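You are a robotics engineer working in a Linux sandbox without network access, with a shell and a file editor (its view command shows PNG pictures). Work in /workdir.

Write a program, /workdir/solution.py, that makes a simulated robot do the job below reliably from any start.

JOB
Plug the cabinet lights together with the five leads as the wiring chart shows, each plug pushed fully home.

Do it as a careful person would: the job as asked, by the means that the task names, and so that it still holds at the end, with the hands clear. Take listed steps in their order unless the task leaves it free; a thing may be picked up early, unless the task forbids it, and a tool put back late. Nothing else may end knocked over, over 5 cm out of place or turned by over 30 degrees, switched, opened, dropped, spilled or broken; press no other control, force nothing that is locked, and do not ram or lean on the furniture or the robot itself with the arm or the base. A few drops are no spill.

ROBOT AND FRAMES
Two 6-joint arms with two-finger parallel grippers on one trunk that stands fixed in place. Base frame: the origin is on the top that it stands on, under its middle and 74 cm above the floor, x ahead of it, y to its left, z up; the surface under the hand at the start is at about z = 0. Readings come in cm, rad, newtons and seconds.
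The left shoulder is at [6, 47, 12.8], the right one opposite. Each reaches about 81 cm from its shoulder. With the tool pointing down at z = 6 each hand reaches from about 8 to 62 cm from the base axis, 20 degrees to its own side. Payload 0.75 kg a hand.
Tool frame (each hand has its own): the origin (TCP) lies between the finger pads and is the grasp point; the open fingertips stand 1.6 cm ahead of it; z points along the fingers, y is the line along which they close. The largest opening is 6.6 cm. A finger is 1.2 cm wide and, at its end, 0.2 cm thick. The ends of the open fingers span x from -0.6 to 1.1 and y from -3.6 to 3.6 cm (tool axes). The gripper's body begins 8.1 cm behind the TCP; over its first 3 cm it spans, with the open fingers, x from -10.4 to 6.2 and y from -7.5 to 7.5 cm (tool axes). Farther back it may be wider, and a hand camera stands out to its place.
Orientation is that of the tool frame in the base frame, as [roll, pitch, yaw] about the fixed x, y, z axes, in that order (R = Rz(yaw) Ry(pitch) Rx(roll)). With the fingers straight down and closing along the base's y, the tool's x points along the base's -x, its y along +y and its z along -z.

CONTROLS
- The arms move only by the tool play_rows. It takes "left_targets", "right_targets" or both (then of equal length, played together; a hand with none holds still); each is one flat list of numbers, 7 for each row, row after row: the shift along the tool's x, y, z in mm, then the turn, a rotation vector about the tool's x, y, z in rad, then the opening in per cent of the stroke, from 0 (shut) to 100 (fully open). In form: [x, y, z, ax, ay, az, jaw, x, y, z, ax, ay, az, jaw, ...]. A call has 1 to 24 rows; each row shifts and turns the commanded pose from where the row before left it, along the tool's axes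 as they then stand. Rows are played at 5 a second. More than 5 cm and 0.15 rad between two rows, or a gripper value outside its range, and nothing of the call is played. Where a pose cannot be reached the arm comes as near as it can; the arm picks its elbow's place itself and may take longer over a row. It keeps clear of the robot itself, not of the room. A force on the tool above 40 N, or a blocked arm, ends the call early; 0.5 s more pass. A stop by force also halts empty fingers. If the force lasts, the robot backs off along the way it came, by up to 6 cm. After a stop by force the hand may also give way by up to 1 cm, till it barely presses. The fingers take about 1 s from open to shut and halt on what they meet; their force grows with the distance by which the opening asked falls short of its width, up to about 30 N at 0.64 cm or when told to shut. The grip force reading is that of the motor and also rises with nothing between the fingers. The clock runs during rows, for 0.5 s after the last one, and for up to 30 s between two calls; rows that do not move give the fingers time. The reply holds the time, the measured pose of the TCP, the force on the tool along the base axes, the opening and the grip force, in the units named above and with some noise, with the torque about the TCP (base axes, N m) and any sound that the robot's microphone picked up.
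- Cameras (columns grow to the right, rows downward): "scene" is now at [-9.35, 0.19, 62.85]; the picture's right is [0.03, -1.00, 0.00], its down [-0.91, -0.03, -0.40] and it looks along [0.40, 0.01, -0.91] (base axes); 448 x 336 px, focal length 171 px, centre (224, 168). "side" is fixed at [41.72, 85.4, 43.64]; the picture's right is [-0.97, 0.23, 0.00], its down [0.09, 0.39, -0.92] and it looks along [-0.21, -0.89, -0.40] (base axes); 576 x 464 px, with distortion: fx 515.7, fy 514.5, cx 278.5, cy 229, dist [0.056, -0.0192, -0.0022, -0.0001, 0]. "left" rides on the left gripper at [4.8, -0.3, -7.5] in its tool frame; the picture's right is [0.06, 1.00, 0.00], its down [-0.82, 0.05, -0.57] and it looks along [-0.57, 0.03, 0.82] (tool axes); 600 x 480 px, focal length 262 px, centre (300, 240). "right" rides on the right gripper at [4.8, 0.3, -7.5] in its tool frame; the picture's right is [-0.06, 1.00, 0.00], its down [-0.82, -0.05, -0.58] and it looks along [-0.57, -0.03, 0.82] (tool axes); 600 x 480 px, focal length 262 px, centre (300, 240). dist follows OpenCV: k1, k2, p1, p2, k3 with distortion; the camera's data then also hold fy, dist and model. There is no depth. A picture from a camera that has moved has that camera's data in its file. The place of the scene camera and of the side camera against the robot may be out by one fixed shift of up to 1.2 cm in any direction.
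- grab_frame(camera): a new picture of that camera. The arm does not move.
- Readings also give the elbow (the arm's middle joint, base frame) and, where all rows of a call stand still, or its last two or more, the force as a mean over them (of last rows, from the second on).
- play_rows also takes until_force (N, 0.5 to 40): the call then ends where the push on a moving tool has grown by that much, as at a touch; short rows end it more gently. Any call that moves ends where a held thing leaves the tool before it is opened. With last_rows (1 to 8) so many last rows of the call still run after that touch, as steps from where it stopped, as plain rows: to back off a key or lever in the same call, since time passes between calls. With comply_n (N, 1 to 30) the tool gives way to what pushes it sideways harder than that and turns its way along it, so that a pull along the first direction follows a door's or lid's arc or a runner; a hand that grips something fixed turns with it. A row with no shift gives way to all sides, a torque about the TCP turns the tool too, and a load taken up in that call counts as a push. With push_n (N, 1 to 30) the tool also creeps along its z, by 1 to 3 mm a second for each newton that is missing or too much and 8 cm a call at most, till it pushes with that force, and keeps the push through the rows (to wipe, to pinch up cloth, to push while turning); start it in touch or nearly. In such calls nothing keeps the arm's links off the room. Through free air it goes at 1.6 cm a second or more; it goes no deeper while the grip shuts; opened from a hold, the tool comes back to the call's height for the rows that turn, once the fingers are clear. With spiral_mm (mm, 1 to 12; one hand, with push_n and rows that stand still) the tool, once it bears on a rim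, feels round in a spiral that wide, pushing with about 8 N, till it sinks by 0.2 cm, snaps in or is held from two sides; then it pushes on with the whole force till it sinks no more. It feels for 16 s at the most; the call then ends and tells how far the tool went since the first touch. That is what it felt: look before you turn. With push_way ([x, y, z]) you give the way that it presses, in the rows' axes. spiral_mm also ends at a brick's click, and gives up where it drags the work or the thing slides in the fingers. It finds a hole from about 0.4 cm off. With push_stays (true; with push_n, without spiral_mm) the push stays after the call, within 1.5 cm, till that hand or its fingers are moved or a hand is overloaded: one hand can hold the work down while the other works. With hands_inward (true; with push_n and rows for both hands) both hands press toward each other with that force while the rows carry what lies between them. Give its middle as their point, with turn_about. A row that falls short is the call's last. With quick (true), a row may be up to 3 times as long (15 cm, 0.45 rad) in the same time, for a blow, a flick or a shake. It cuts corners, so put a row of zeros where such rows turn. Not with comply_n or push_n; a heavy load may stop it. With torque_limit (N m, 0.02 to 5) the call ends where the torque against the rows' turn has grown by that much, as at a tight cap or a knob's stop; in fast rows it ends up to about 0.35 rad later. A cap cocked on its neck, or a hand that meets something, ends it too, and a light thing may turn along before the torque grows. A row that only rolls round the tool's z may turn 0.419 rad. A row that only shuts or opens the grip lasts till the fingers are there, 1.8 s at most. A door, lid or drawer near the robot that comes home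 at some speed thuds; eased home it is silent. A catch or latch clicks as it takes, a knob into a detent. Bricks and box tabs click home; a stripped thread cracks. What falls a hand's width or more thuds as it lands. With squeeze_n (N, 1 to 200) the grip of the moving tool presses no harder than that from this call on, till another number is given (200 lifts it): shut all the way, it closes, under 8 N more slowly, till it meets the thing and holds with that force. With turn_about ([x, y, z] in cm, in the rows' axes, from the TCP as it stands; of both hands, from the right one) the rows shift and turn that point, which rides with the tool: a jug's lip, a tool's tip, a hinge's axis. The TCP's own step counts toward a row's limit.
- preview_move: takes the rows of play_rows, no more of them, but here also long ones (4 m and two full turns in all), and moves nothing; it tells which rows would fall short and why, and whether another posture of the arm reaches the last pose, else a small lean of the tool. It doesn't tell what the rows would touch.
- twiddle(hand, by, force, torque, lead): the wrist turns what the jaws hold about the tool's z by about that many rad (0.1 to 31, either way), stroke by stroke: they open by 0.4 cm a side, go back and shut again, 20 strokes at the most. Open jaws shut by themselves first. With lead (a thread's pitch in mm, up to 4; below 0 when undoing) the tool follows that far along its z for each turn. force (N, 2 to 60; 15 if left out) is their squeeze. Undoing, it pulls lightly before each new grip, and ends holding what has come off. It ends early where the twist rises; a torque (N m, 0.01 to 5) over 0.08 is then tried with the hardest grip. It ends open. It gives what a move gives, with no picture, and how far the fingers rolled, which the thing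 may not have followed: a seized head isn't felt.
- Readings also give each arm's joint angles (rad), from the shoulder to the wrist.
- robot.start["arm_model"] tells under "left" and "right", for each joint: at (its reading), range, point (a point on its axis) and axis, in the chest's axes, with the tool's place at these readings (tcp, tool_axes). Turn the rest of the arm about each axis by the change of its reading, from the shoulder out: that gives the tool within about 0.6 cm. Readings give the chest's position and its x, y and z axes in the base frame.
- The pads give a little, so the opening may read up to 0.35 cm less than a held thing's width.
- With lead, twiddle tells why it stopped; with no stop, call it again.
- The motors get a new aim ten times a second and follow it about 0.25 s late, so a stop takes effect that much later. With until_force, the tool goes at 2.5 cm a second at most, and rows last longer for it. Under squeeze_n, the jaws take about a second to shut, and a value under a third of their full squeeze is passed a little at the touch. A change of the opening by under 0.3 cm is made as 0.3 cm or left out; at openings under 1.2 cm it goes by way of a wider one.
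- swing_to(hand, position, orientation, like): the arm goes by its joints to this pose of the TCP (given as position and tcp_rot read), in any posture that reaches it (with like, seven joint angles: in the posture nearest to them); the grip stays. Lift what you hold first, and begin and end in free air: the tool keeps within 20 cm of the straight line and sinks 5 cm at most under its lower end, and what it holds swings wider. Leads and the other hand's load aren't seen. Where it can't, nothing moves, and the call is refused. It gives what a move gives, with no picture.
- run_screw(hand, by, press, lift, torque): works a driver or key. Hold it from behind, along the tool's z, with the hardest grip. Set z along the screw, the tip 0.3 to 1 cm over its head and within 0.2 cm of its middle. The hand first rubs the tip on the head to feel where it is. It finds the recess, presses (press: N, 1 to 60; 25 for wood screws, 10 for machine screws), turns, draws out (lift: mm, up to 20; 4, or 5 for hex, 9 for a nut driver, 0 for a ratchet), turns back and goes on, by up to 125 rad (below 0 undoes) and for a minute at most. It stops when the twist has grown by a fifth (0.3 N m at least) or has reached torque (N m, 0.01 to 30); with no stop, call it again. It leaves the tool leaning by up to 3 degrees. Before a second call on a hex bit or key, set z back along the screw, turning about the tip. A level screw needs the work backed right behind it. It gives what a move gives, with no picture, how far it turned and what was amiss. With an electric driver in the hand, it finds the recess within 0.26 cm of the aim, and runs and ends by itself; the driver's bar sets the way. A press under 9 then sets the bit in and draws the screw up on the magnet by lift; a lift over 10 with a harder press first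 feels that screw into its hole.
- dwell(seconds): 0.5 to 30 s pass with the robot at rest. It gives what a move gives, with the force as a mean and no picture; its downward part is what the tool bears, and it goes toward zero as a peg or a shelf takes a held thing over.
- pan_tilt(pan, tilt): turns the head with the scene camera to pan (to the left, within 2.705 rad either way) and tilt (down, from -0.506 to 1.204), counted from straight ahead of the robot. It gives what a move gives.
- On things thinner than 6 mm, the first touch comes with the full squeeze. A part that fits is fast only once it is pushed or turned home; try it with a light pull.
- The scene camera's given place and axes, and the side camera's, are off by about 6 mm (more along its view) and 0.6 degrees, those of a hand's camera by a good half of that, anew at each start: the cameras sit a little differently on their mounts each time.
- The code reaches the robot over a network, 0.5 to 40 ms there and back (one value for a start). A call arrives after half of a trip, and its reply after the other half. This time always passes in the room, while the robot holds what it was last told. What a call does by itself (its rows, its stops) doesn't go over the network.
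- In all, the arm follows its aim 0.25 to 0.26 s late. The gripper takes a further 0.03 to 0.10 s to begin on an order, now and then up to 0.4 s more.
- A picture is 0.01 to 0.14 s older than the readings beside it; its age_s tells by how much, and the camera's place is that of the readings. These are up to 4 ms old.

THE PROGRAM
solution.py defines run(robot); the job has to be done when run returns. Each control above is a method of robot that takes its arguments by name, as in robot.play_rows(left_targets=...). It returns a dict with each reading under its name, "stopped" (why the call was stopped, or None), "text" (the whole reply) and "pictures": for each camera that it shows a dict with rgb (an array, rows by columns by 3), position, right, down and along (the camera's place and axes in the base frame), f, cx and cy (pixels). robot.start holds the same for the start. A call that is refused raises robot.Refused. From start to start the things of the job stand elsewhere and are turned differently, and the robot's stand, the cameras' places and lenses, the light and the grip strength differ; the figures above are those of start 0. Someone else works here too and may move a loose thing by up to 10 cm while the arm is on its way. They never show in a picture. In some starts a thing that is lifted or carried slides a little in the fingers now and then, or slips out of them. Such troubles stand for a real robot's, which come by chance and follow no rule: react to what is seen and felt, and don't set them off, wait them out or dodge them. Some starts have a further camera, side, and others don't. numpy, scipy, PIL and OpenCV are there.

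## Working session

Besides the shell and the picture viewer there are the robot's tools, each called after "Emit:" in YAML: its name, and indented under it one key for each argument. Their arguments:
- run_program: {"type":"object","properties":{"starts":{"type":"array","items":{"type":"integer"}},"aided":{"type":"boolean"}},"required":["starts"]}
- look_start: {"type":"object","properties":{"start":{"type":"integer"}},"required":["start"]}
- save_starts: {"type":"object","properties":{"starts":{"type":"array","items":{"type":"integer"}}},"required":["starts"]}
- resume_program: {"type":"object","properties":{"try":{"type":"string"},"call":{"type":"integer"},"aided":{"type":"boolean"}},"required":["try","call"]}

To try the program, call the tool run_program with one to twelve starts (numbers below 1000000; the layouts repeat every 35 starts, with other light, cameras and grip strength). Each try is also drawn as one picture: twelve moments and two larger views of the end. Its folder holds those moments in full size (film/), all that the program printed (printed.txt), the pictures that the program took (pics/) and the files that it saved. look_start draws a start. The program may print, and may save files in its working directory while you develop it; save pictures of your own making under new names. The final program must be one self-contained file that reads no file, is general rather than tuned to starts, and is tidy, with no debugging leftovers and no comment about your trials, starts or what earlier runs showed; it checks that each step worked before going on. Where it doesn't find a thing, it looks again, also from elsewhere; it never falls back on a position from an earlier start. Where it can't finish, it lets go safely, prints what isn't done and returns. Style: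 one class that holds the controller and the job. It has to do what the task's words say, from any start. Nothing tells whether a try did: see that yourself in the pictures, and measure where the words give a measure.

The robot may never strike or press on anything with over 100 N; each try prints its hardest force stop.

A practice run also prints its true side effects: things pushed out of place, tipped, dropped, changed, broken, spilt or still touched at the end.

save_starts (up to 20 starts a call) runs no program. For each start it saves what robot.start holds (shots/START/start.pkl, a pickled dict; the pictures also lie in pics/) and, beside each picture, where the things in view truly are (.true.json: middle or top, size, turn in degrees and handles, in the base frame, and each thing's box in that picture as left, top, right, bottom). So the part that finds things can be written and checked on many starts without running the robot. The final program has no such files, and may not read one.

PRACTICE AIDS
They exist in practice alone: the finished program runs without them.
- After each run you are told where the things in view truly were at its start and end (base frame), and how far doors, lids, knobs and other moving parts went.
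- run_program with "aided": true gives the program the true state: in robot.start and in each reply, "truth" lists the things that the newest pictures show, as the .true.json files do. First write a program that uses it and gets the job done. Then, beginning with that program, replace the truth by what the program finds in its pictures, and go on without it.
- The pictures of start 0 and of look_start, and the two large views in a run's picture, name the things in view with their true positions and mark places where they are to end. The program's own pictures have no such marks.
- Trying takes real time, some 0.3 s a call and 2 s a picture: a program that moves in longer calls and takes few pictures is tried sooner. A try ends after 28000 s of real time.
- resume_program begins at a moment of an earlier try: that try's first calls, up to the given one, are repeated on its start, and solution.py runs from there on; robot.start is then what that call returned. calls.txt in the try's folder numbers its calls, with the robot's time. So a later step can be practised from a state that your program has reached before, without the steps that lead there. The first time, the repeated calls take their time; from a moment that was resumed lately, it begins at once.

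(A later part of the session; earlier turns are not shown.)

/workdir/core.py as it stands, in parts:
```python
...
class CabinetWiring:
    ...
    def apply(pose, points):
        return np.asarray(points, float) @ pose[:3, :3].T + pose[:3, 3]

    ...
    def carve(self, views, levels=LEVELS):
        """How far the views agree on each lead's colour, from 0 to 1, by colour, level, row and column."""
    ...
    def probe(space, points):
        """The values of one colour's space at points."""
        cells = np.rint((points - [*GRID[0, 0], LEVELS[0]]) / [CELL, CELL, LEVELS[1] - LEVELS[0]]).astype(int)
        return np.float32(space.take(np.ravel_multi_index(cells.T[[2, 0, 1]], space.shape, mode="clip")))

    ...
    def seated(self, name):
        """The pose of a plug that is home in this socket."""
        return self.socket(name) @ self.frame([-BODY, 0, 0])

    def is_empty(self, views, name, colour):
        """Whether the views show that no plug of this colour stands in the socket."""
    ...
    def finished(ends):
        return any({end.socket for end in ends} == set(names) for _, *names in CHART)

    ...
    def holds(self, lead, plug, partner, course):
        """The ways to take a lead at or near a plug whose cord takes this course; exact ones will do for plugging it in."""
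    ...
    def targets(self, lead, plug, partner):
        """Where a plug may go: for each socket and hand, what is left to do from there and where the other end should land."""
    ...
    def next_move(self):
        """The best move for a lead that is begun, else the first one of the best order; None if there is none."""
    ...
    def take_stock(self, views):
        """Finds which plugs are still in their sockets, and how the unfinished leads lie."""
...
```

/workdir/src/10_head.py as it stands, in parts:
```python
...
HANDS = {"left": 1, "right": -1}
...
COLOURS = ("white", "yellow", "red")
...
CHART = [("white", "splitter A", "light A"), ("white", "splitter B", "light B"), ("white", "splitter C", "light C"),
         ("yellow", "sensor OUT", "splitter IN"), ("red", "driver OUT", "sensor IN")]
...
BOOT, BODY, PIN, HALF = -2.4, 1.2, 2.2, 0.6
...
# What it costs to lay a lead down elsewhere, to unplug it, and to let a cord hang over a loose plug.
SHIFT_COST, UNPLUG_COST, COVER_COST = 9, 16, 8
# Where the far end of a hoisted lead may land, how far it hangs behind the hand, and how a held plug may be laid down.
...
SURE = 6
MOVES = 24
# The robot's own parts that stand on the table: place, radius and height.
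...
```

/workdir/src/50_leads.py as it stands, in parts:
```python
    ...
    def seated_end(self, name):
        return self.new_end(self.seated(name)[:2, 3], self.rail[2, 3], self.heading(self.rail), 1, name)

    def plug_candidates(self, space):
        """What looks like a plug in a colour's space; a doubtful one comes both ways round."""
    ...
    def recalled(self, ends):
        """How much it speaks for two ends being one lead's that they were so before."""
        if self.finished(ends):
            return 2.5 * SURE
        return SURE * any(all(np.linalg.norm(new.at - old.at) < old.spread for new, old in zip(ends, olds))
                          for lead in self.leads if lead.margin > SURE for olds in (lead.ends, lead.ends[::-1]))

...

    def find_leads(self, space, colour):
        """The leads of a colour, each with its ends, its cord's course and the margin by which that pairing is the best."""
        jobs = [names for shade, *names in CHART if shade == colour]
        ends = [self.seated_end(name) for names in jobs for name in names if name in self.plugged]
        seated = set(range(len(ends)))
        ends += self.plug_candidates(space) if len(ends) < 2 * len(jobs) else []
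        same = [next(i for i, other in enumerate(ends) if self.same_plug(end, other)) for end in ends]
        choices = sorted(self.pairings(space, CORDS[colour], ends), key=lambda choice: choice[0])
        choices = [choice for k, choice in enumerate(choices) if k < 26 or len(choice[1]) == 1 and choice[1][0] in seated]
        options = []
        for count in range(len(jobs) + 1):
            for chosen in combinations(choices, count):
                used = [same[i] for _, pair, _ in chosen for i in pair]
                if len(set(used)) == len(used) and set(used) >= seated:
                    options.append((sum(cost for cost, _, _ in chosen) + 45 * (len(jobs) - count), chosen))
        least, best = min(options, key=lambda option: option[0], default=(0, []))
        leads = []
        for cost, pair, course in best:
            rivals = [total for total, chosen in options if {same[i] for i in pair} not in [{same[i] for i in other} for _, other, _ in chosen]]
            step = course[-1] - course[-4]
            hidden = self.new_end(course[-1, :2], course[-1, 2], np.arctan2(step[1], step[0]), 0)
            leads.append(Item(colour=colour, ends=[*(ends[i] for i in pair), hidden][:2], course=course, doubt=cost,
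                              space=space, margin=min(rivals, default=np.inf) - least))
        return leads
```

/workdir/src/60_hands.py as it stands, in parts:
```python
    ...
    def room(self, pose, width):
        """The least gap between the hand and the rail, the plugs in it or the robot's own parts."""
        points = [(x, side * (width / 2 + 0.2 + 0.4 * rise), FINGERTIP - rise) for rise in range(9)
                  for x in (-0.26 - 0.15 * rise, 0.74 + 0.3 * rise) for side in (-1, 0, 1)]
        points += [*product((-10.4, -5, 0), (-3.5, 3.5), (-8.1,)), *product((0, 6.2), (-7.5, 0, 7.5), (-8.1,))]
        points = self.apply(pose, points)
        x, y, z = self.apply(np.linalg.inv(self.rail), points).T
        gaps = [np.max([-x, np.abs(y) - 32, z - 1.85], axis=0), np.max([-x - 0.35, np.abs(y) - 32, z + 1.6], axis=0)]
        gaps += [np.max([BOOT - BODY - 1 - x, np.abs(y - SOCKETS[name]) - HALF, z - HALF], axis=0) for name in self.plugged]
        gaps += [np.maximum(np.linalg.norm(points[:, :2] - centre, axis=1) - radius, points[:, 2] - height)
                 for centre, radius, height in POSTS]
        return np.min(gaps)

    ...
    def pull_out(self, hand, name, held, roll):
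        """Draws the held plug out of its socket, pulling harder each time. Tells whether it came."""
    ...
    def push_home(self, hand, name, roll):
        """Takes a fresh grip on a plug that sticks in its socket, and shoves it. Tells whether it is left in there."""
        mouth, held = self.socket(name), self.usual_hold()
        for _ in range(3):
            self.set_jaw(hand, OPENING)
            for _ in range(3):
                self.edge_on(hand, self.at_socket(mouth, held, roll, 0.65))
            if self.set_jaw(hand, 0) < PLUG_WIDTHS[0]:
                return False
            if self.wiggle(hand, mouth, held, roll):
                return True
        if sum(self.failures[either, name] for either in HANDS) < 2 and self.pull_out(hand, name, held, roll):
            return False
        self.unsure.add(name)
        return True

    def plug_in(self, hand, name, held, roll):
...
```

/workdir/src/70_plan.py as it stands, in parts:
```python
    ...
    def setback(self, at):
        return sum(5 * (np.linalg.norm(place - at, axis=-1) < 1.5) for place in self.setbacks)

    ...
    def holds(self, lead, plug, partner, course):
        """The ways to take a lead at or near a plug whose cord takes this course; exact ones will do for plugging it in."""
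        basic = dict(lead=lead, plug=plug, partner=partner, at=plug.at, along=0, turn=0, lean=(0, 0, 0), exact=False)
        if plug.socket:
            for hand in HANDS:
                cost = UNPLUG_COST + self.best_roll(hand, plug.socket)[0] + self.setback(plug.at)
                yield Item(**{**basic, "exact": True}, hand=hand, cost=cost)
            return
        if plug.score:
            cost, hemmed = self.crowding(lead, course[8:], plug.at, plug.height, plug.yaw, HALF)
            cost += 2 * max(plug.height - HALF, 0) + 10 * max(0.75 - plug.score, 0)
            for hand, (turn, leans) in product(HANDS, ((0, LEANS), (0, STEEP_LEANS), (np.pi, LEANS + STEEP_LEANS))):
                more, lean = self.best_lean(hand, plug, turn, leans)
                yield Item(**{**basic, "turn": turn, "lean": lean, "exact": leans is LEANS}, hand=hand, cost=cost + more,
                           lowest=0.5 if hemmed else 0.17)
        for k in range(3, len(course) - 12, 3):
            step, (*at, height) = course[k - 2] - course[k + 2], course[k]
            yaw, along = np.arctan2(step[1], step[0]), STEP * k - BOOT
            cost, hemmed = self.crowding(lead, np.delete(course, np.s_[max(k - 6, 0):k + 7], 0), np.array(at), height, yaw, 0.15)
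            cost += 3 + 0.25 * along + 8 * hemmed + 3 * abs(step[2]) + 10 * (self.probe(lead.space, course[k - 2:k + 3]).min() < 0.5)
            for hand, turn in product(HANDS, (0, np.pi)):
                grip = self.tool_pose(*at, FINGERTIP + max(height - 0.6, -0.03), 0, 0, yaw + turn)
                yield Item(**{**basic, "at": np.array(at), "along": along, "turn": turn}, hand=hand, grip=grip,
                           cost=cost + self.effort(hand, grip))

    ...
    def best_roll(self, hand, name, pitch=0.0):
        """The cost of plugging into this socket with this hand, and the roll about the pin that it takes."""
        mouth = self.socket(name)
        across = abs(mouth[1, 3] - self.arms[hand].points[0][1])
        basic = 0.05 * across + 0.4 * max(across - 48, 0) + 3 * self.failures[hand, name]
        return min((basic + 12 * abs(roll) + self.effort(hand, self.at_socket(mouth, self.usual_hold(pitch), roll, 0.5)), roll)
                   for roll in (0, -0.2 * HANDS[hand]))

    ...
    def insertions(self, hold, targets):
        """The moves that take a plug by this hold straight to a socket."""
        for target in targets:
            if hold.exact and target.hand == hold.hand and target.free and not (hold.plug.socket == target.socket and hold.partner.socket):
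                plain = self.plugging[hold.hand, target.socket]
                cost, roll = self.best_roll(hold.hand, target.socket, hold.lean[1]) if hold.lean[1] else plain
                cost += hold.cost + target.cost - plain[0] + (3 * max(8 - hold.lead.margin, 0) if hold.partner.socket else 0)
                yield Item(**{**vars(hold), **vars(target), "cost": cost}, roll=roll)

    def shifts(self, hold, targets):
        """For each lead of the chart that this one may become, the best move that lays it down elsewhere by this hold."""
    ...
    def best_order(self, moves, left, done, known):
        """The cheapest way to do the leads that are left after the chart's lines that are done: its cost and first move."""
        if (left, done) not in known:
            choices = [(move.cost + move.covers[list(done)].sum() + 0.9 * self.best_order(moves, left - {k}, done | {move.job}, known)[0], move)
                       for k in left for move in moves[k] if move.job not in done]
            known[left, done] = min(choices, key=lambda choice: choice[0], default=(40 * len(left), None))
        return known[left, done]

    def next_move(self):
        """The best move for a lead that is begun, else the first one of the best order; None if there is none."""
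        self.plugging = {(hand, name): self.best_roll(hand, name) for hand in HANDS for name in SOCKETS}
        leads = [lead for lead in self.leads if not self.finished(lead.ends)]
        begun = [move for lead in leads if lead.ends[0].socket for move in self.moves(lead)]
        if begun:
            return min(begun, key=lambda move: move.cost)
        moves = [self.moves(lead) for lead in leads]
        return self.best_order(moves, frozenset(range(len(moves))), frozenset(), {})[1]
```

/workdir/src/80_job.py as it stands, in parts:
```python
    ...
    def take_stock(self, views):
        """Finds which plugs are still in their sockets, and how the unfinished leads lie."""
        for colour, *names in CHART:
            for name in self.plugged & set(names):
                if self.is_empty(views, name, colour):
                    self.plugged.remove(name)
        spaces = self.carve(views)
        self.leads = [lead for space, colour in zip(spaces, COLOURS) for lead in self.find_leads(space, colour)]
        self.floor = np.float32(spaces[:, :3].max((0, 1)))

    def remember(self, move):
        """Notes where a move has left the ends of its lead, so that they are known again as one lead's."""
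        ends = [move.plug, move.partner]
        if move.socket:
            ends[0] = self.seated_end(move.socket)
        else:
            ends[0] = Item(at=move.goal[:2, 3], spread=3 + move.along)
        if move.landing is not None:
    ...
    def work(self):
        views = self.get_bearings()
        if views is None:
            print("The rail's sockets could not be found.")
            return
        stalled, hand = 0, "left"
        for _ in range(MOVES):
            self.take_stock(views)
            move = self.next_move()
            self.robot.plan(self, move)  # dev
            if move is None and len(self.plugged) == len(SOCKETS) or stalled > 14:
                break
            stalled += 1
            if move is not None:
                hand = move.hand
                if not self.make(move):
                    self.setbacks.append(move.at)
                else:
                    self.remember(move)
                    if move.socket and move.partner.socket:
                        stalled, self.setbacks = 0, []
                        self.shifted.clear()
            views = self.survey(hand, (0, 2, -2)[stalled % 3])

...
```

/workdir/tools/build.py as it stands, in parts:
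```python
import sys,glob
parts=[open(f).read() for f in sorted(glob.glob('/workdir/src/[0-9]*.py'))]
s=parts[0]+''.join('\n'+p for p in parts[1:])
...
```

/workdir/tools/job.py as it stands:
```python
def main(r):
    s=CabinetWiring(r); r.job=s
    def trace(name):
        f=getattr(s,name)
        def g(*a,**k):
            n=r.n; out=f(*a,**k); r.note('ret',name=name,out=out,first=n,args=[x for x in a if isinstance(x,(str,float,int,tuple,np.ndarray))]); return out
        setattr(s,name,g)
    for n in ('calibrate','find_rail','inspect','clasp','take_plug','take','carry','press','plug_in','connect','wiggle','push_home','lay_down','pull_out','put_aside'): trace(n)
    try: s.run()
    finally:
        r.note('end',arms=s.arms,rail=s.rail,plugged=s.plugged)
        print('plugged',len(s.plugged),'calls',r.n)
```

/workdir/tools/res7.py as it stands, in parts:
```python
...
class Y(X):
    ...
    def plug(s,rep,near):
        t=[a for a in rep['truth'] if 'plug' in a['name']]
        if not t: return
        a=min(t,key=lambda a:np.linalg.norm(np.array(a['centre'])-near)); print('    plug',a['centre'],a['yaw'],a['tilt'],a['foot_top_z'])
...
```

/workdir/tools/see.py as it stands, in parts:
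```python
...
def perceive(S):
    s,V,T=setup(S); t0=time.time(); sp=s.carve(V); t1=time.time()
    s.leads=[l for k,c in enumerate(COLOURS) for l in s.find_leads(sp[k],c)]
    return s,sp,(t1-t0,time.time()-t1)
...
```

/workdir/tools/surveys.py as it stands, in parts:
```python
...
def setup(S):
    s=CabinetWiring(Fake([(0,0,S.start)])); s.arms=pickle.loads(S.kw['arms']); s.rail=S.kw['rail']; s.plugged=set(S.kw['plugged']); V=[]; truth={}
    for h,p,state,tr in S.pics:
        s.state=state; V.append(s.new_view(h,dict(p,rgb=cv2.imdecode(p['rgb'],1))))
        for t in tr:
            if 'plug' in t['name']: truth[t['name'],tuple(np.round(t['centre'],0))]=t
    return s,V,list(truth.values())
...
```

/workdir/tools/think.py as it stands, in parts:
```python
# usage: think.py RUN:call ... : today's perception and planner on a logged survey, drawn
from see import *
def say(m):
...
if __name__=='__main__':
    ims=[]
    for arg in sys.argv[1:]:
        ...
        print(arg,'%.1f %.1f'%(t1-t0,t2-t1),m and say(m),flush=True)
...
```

View /workdir/tmp/a.png

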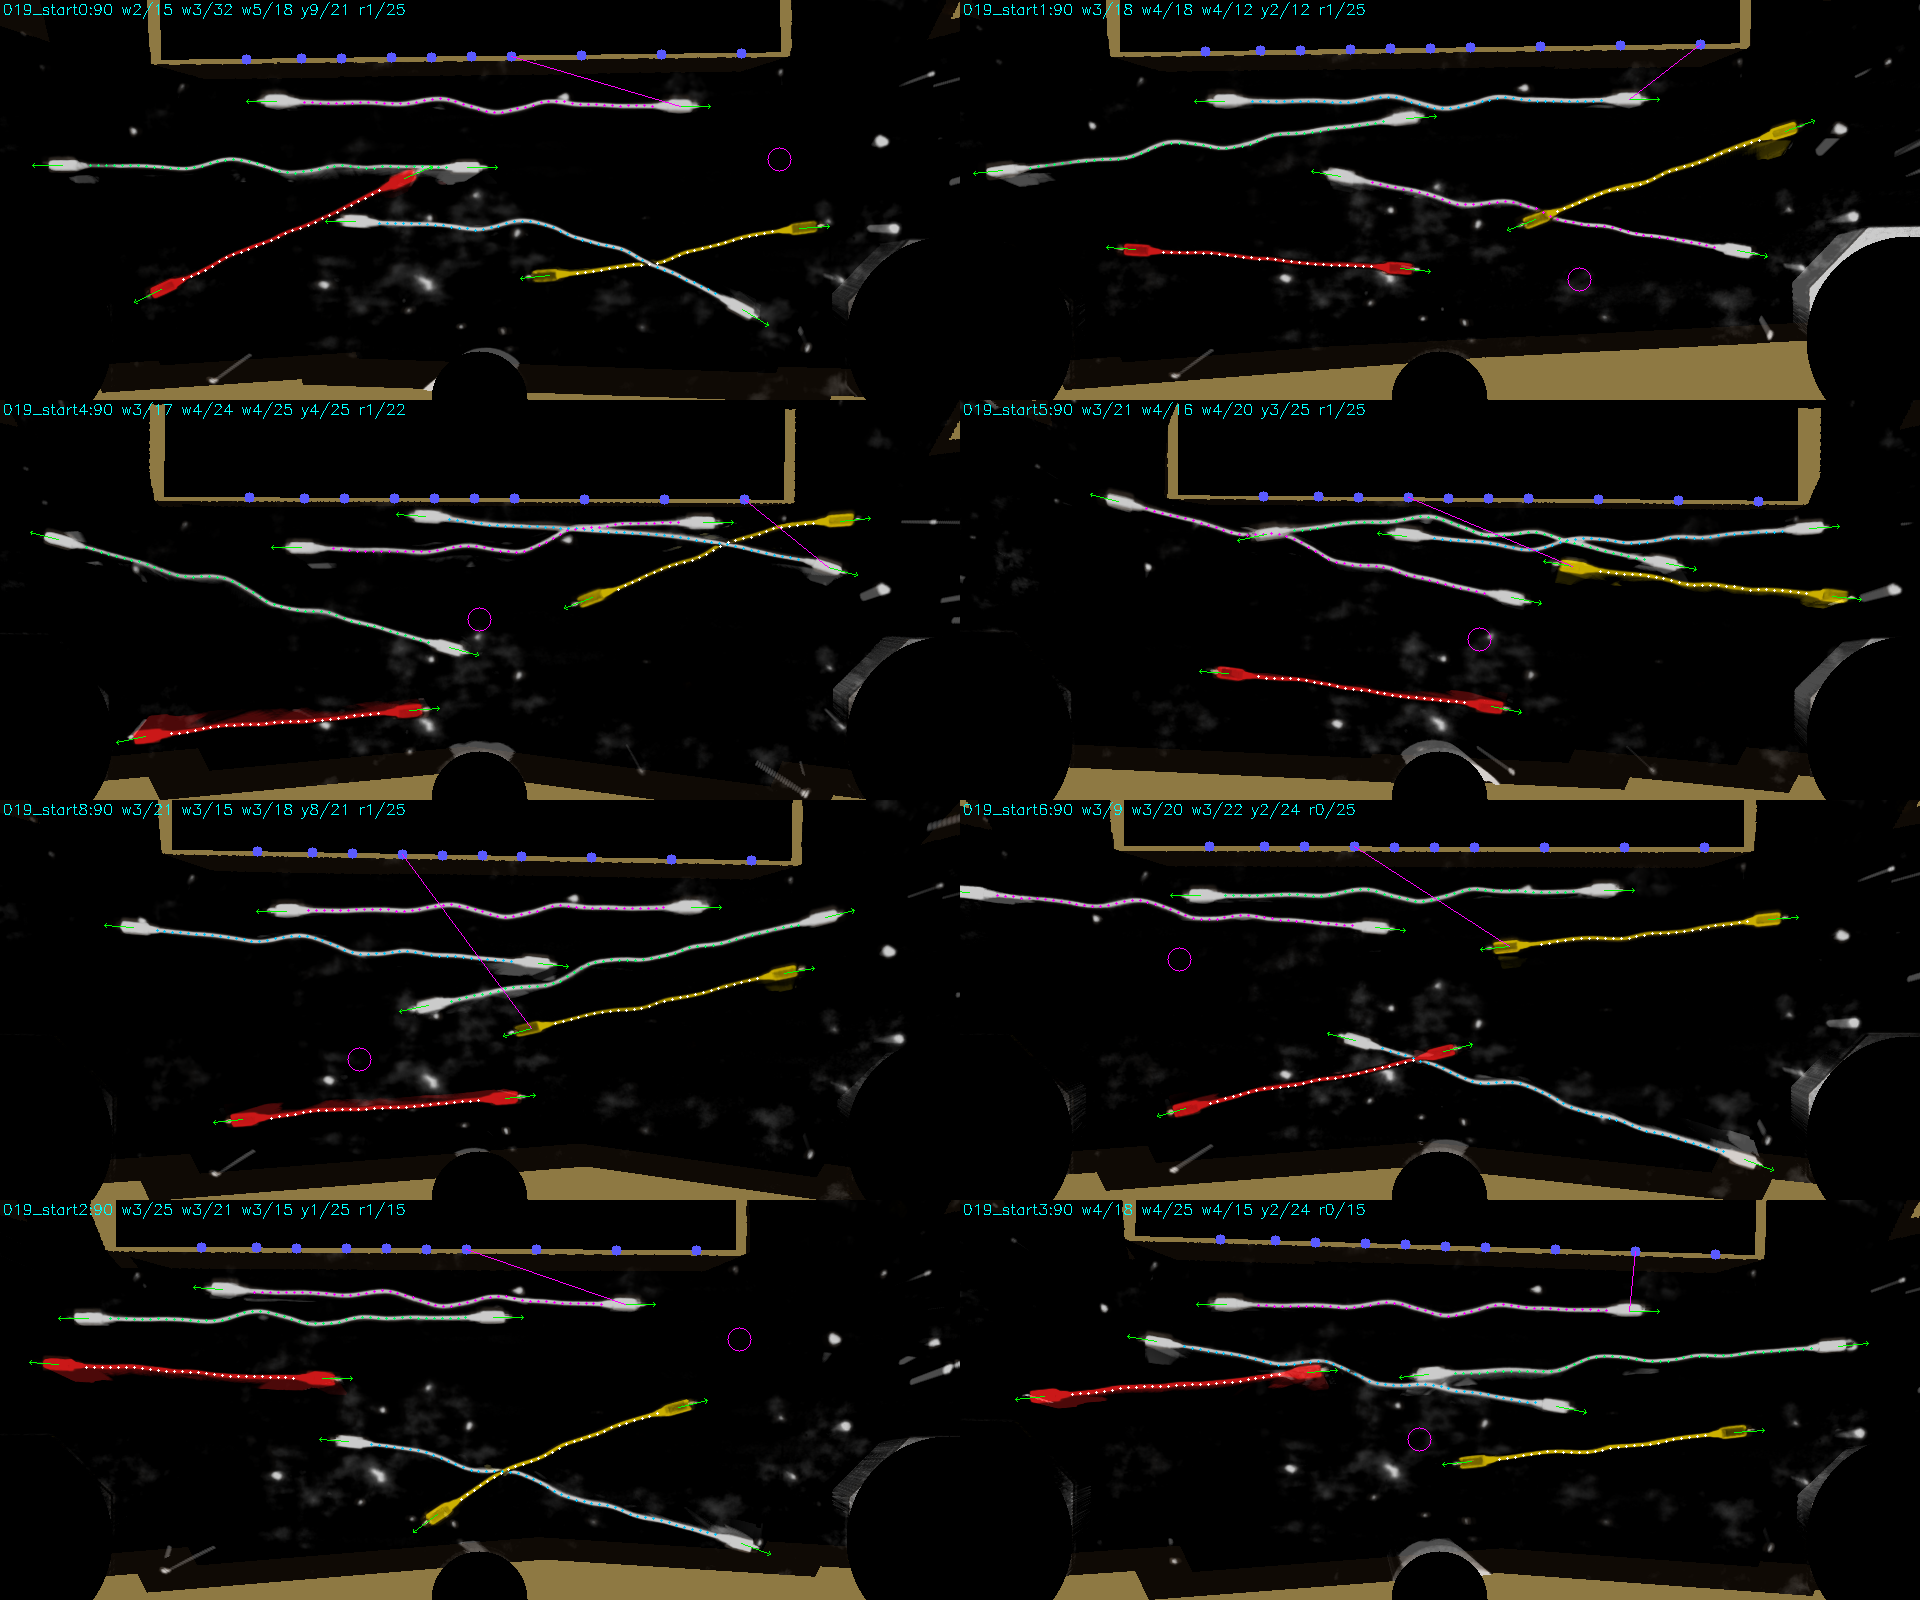

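```bash
cd /workdir && ./py tools/think.py 019_start4:900 019_start4:1400 019_start5:700 019_start5:1300 019_start8:800 019_start8:1400 019_start1:700 019_start1:3000
```

```text
019_start4:900 8.3 3.3 l r at[10 23] along 0 turn 0 lean [0.  0.  0.2]  -> driver OUT P[12 14] $5.0
019_start4:1400 8.7 1.3 l r at[23  2] along 0 turn 0 lean [0 0 0]  -> sensor IN PNone $13.3
019_start5:700 7.8 0.5 l y at[28  8] along 0 turn 0 lean [0 0 0]  -> sensor OUT PNone $11.2
019_start5:1300 8.5 0.3 l y at[20  4] along 4 turn 3 lean [0 0 0]  -> SHIFT[  18   12 -112] PNone $38.8
019_start8:800 5.4 0.5 l r at[19  8] along 0 turn 0 lean [0 0 0]  -> sensor IN PNone $1.9
019_start8:1400 5.5 0.5 l y at[15  5] along 0 turn 0 lean [0 0 0]  -> sensor OUT PNone $4.7
019_start1:700 9.5 1.9 r w at[22  6] along 0 turn 0 lean [0 0 0]  -> splitter C PNone $6.9
019_start1:3000 5.1 0.0 None
```

View /workdir/tmp/a.png

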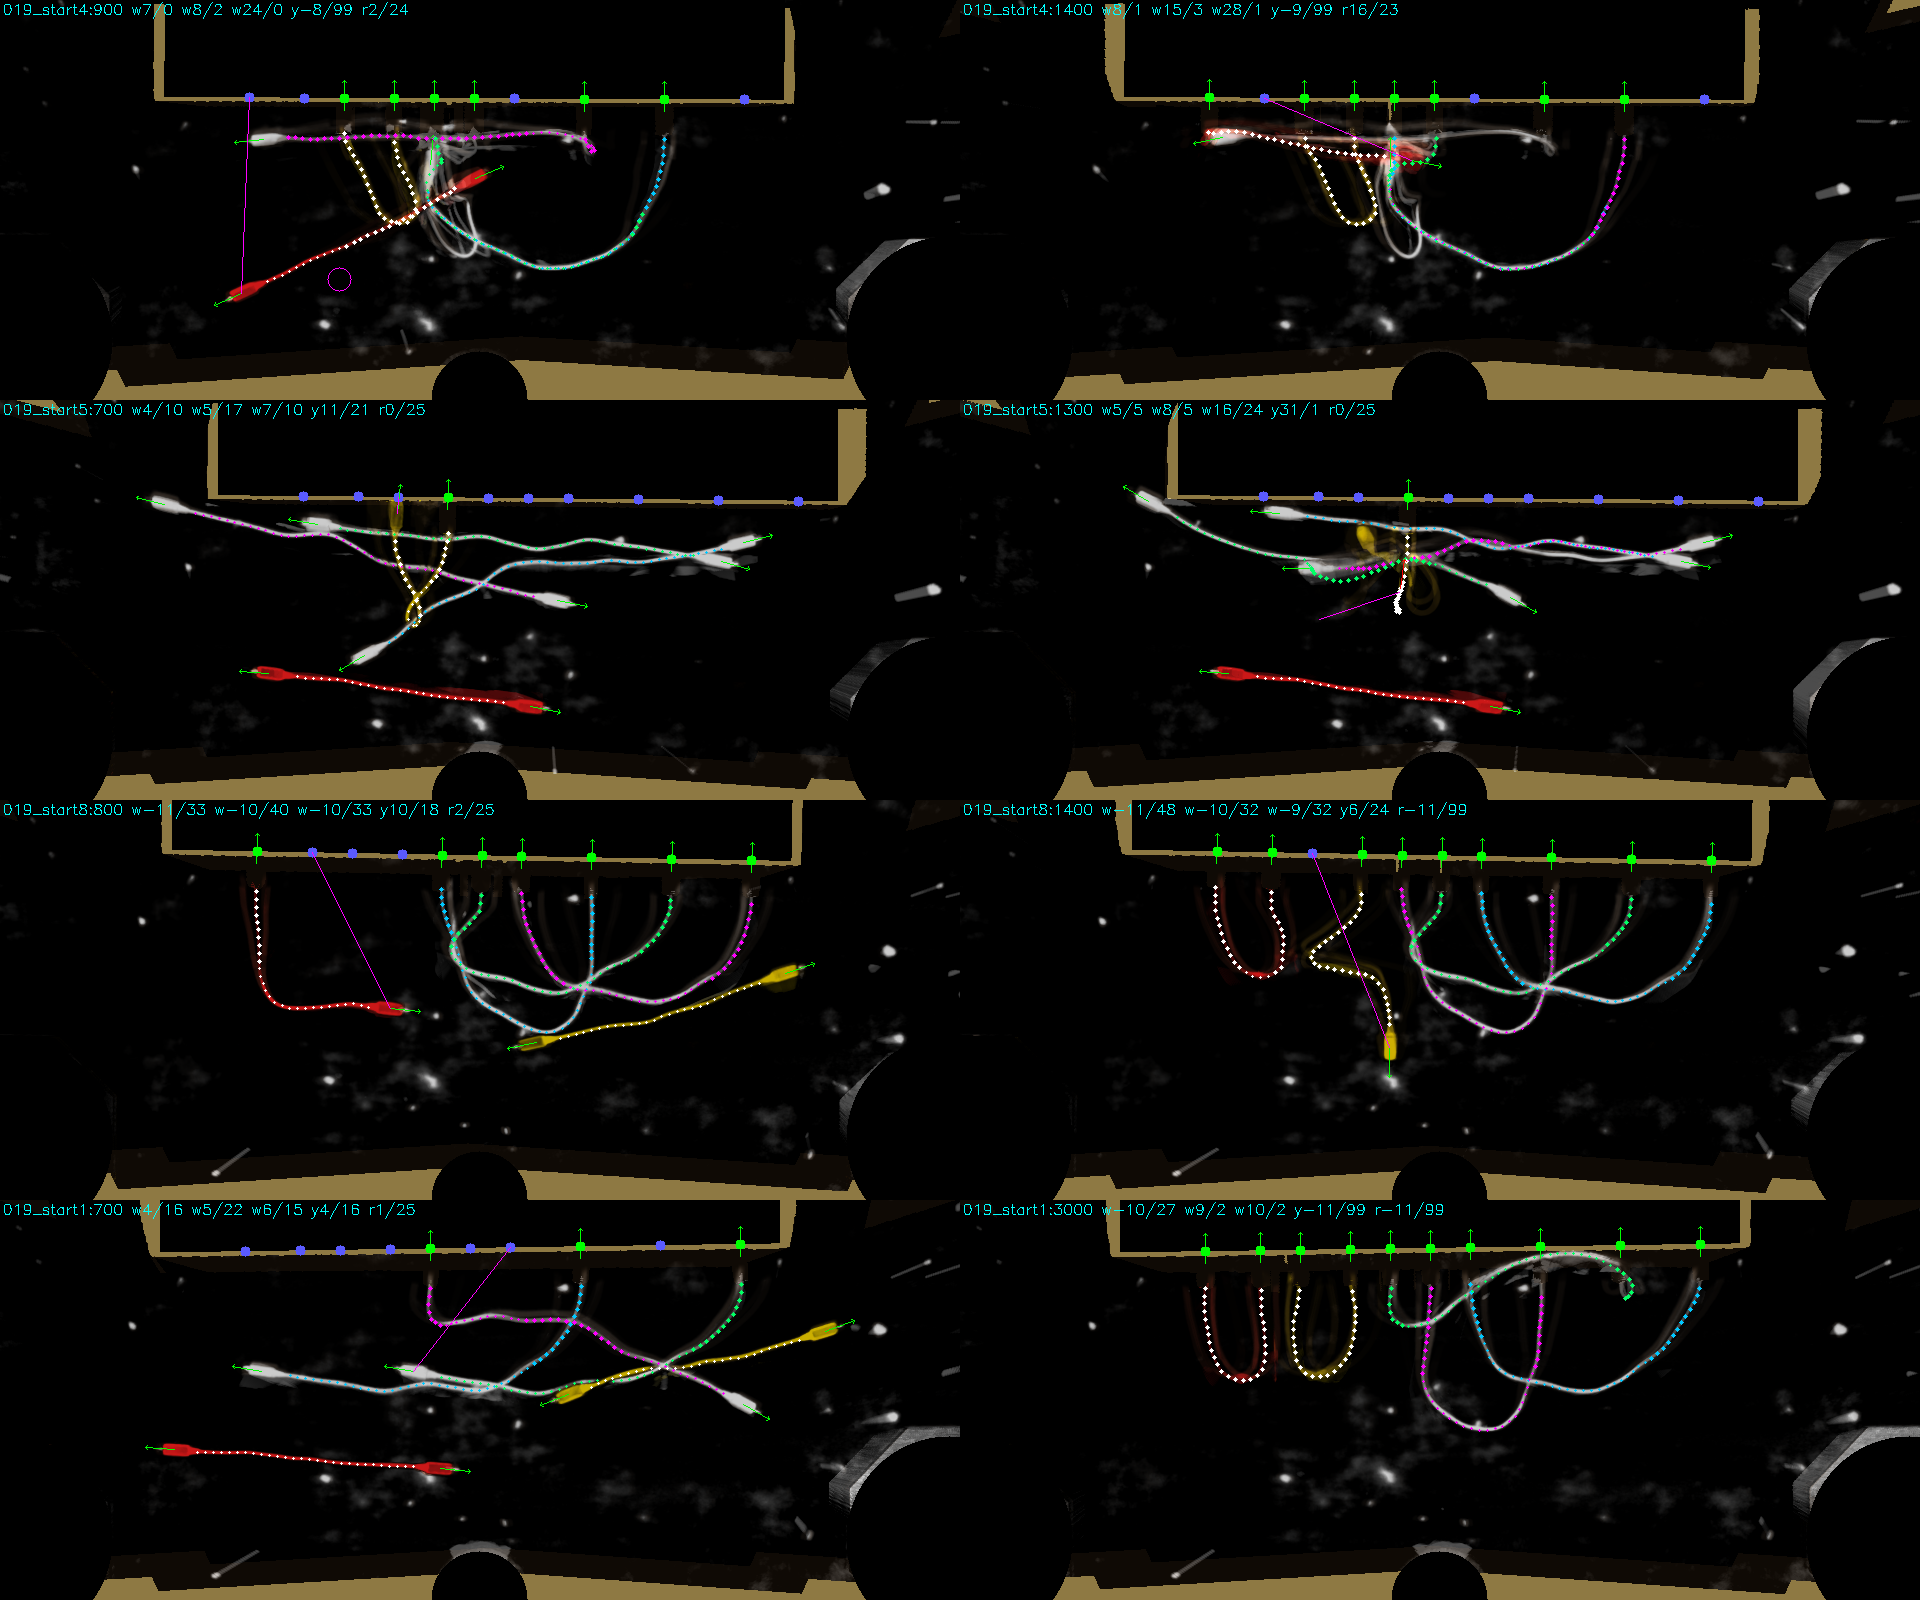

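```bash
cd /workdir && python3 - <<'EOF'
def sub(p,*pairs):
    s=open('/workdir/src/'+p).read()
    for a,b in zip(pairs[::2],pairs[1::2]):
        assert a in s,(p,a)
        s=s.replace(a,b)
    open('/workdir/src/'+p,'w').write(s)
sub('60_hands.py','''z - HALF], axis=0) for name in self.plugged]''','''z - HALF], axis=0) for name in self.plugged
                 if np.linalg.norm(self.apply(pose, [0, 0, 1]) - self.seated(name)[:3, 3]) > 1.3]''',
'''        if sum(self.failures[either, name] for either in HANDS) < 2 and self.pull_out(hand, name, held, roll):
            return False
        self.unsure.add(name)
''','''        self.unsure.add(name)
        self.failures[hand, name] += 1
''')
sub('70_plan.py','''                cost = UNPLUG_COST + self.best_roll(hand, plug.socket)[0] + self.setback(plug.at)''','''                cost = UNPLUG_COST * (plug.socket not in self.unsure) + self.plugging[hand, plug.socket][0] + self.setback(plug.at)''',
'''            if hold.exact and target.hand == hold.hand and target.free and not (hold.plug.socket == target.socket and hold.partner.socket):
''','''            idle = hold.partner.socket and hold.plug.socket == target.socket and target.socket not in self.unsure
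            if hold.exact and target.hand == hold.hand and target.free and not idle:
''',
'''                cost += hold.cost + target.cost - plain[0] + (3 * max(8 - hold.lead.margin, 0) if hold.partner.socket else 0)
''','''                cost += hold.cost + target.cost - plain[0]
                if hold.partner.socket:
                    cost += 3 * max(8 - hold.lead.margin, 0) + UNPLUG_COST * (hold.partner.socket in self.unsure)
''',
'''        leads = [lead for lead in self.leads if not self.finished(lead.ends)]
        begun = [move for lead in leads if lead.ends[0].socket for move in self.moves(lead)]
        if begun:
            return min(begun, key=lambda move: move.cost)
        moves = [self.moves(lead) for lead in leads]
        return self.best_order(moves, frozenset(range(len(moves))), frozenset(), {})[1]
''','''        leads = [lead for lead in self.leads if not self.finished(lead.ends) or self.unsure & {end.socket for end in lead.ends}]
        begun = min((move for lead in leads if lead.ends[0].socket for move in self.moves(lead)), key=lambda move: move.cost, default=None)
        if begun and begun.cost < HOPELESS:
            return begun
        moves = [self.moves(lead) for lead in leads if not lead.ends[0].socket]
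        return self.best_order(moves, frozenset(range(len(moves))), frozenset(), {})[1] or begun
''','default=(40 * len(left), None)','default=(HOPELESS * len(left), None)')
sub('10_head.py','SHIFT_COST, UNPLUG_COST, COVER_COST = 9, 16, 8','SHIFT_COST, UNPLUG_COST, COVER_COST, HOPELESS = 9, 16, 8, 60','MOVES = 24','MOVES = 30')
sub('80_job.py','''        for colour, *names in CHART:
            for name in self.plugged & set(names):
                if self.is_empty(views, name, colour):
                    self.plugged.remove(name)
        spaces = self.carve(views)
''','''        spaces = self.carve(views)
        for colour, *names in CHART:
            for name in names:
                body = self.apply(self.seated(name), list(product((-1.1, -0.5, 0.1), (-0.3, 0.3), (0,))))
                if self.is_empty(views, name, colour):
                    self.plugged.discard(name)
                    self.unsure.discard(name)
                elif name not in self.plugged and self.probe(spaces[COLOURS.index(colour)], body).min() > 0.7:
                    self.plugged.add(name)
                    self.unsure.add(name)
''','''                    if move.socket and move.partner.socket:''','''                    if move.socket and move.partner.socket and not move.plug.socket:''')
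EOF
python3 tools/build.py && ./py tools/think.py 019_start4:900 019_start4:1400 019_start5:700 019_start5:1300 019_start1:3000 && python3 tools/build.py tools/job.py
```

```text
019_start4:900 9.7 1.4 r w at[ 28 -18] along 0 turn 0 lean [0 0 0] UNPLUG -> splitter C P[ 22 -28] $25.1
019_start4:1400 9.3 1.8 l r at[23  2] along 0 turn 0 lean [0 0 0]  -> sensor IN PNone $13.3
019_start5:700 8.1 0.6 l y at[28  8] along 0 turn 0 lean [0 0 0]  -> sensor OUT PNone $11.2
019_start5:1300 8.9 0.5 l y at[29  3] along 0 turn 0 lean [0 0 0] UNPLUG -> sensor OUT P[20 26] $29.9
019_start1:3000 5.1 0.2 None
```

```bash
cd /workdir && cat > tmp/d1.py <<'EOF'
from think import *
S=get('019_start5:700'); s,V,T=setup(S); sp=s.carve(V); print([t['centre'] for t in T if 'yellow' in t['name']], s.seated('sensor OUT')[:3,3])
print(s.probe(sp[1],s.apply(s.seated('sensor OUT'), list(product((-1.1, -0.5, 0.1), (-0.3, 0.3), (0,))))), s.is_empty(V,'sensor OUT','yellow'))
S=get('019_start1:3000'); s,V,T=setup(S); s.take_stock(V); print(s.next_move()); print(s.plugging)
for l in s.leads:
    print([e.socket for e in l.ends],s.finished(l.ends))
    if not s.finished(l.ends):
        for a,b in (l.ends,l.ends[::-1]): print([h.cost for h in s.holds(l,a,b,l.course)],list(s.targets(l,a,b)))
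EOF
./py tmp/d1.py
```

```text
[[28.7, 3.5, 3.4], [28.1, 8.6, 3.3]] [29.06  8.2   3.48]
[0.66 0.52 0.59 0.52 0.61 0.56] False
None
{('left', 'driver OUT'): (np.float64(1.1782887931154105), 0), ('left', 'sensor IN'): (np.float64(1.4532597232079107), 0), ('left', 'sensor OUT'): (np.float64(1.653238581457002), 0), ('left', 'splitter IN'): (np.float64(1.903212154268366), 0), ('left', 'splitter A'): (np.float64(2.103191012517457), 0), ('left', 'splitter B'): (np.float64(2.3031698707665487), 0), ('left', 'splitter C'): (np.float64(4.102714373731821), 0), ('left', 'light A'): (np.float64(inf), -0.2), ('left', 'light B'): (np.float64(inf), -0.2), ('left', 'light C'): (np.float64(inf), -0.2), ('right', 'driver OUT'): (np.float64(inf), 0), ('right', 'sensor IN'): (np.float64(inf), 0), ('right', 'sensor OUT'): (np.float64(inf), 0), ('right', 'splitter IN'): (np.float64(inf), 0), ('right', 'splitter A'): (np.float64(6.571280887342888), 0.2), ('right', 'splitter B'): (np.float64(2.4104096106932853), 0), ('right', 'splitter C'): (np.float64(2.1968512709843604), 0), ('right', 'light A'): (np.float64(1.846888269048451), 0), ('right', 'light B'): (np.float64(1.4469305525502687), 0), ('right', 'light C'): (np.float64(1.0469728360520862), 0)}
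['splitter C', 'light C'] True
['splitter B', 'light B'] True
['splitter A', 'light A'] True
['sensor OUT', 'splitter IN'] True
['driver OUT', 'sensor IN'] True
```

```bash
cd /workdir && cat > tools/ed.py <<'EOF'
def sub(p,*pairs):
    s=open('/workdir/src/'+p).read()
    for a,b in zip(pairs[::2],pairs[1::2]):
        assert s.count(a)==1,(p,a,s.count(a))
        s=s.replace(a,b)
    open('/workdir/src/'+p,'w').write(s)
EOF
cat > tmp/e.py <<'EOF'
from ed import sub
sub('80_job.py','''        spaces = self.carve(views)
        for colour, *names in CHART:
            for name in names:
                body = self.apply(self.seated(name), list(product((-1.1, -0.5, 0.1), (-0.3, 0.3), (0,))))
                if self.is_empty(views, name, colour):
                    self.plugged.discard(name)
                    self.unsure.discard(name)
                elif name not in self.plugged and self.probe(spaces[COLOURS.index(colour)], body).min() > 0.7:
                    self.plugged.add(name)
                    self.unsure.add(name)
        self.leads = [lead for space, colour in zip(spaces, COLOURS) for lead in self.find_leads(space, colour)]
''','''        spaces = self.carve(views)
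        plugs = {colour: self.plug_candidates(space) for space, colour in zip(spaces, COLOURS)}
        for colour, *names in CHART:
            for name in names:
                home = self.seated_end(name)
                if self.is_empty(views, name, colour):
                    self.plugged.discard(name)
                    self.unsure.discard(name)
                elif name not in self.plugged and any(plug.height > 2.3 and np.linalg.norm(plug.at - home.at) < 1.5
                                                      and np.cos(plug.yaw - home.yaw) > 0.9 for plug in plugs[colour]):
                    self.plugged.add(name)
                    self.unsure.add(name)
        self.leads = [lead for space, colour in zip(spaces, COLOURS) for lead in self.find_leads(space, colour, plugs[colour])]
''')
sub('50_leads.py','def find_leads(self, space, colour):','def find_leads(self, space, colour, plugs):','ends += self.plug_candidates(space) if','ends += plugs if','return 2.5 * SURE','return 1.5 * SURE')
EOF
./py tmp/e.py; sed -i 's/s.find_leads(sp\[k\],c)/s.find_leads(sp[k],c,s.plug_candidates(sp[k]))/' tools/see.py; python3 tools/build.py && ./py tools/think.py 019_start5:700  019_start1:3000 && python3 tools/build.py tools/job.py && rm -rf tmp/src_021; cp -r src tmp/src_021
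```

```text
019_start5:700 9.0 0.2 l y at[29  8] along 0 turn 0 lean [0 0 0] UNPLUG -> sensor OUT PNone $3.9
019_start1:3000 7.5 0.3 r w at[ 34 -10] along 0 turn 0 lean [0 0 0] UNPLUG -> SHIFT[  12  -18 -157] PNone $46.8
```

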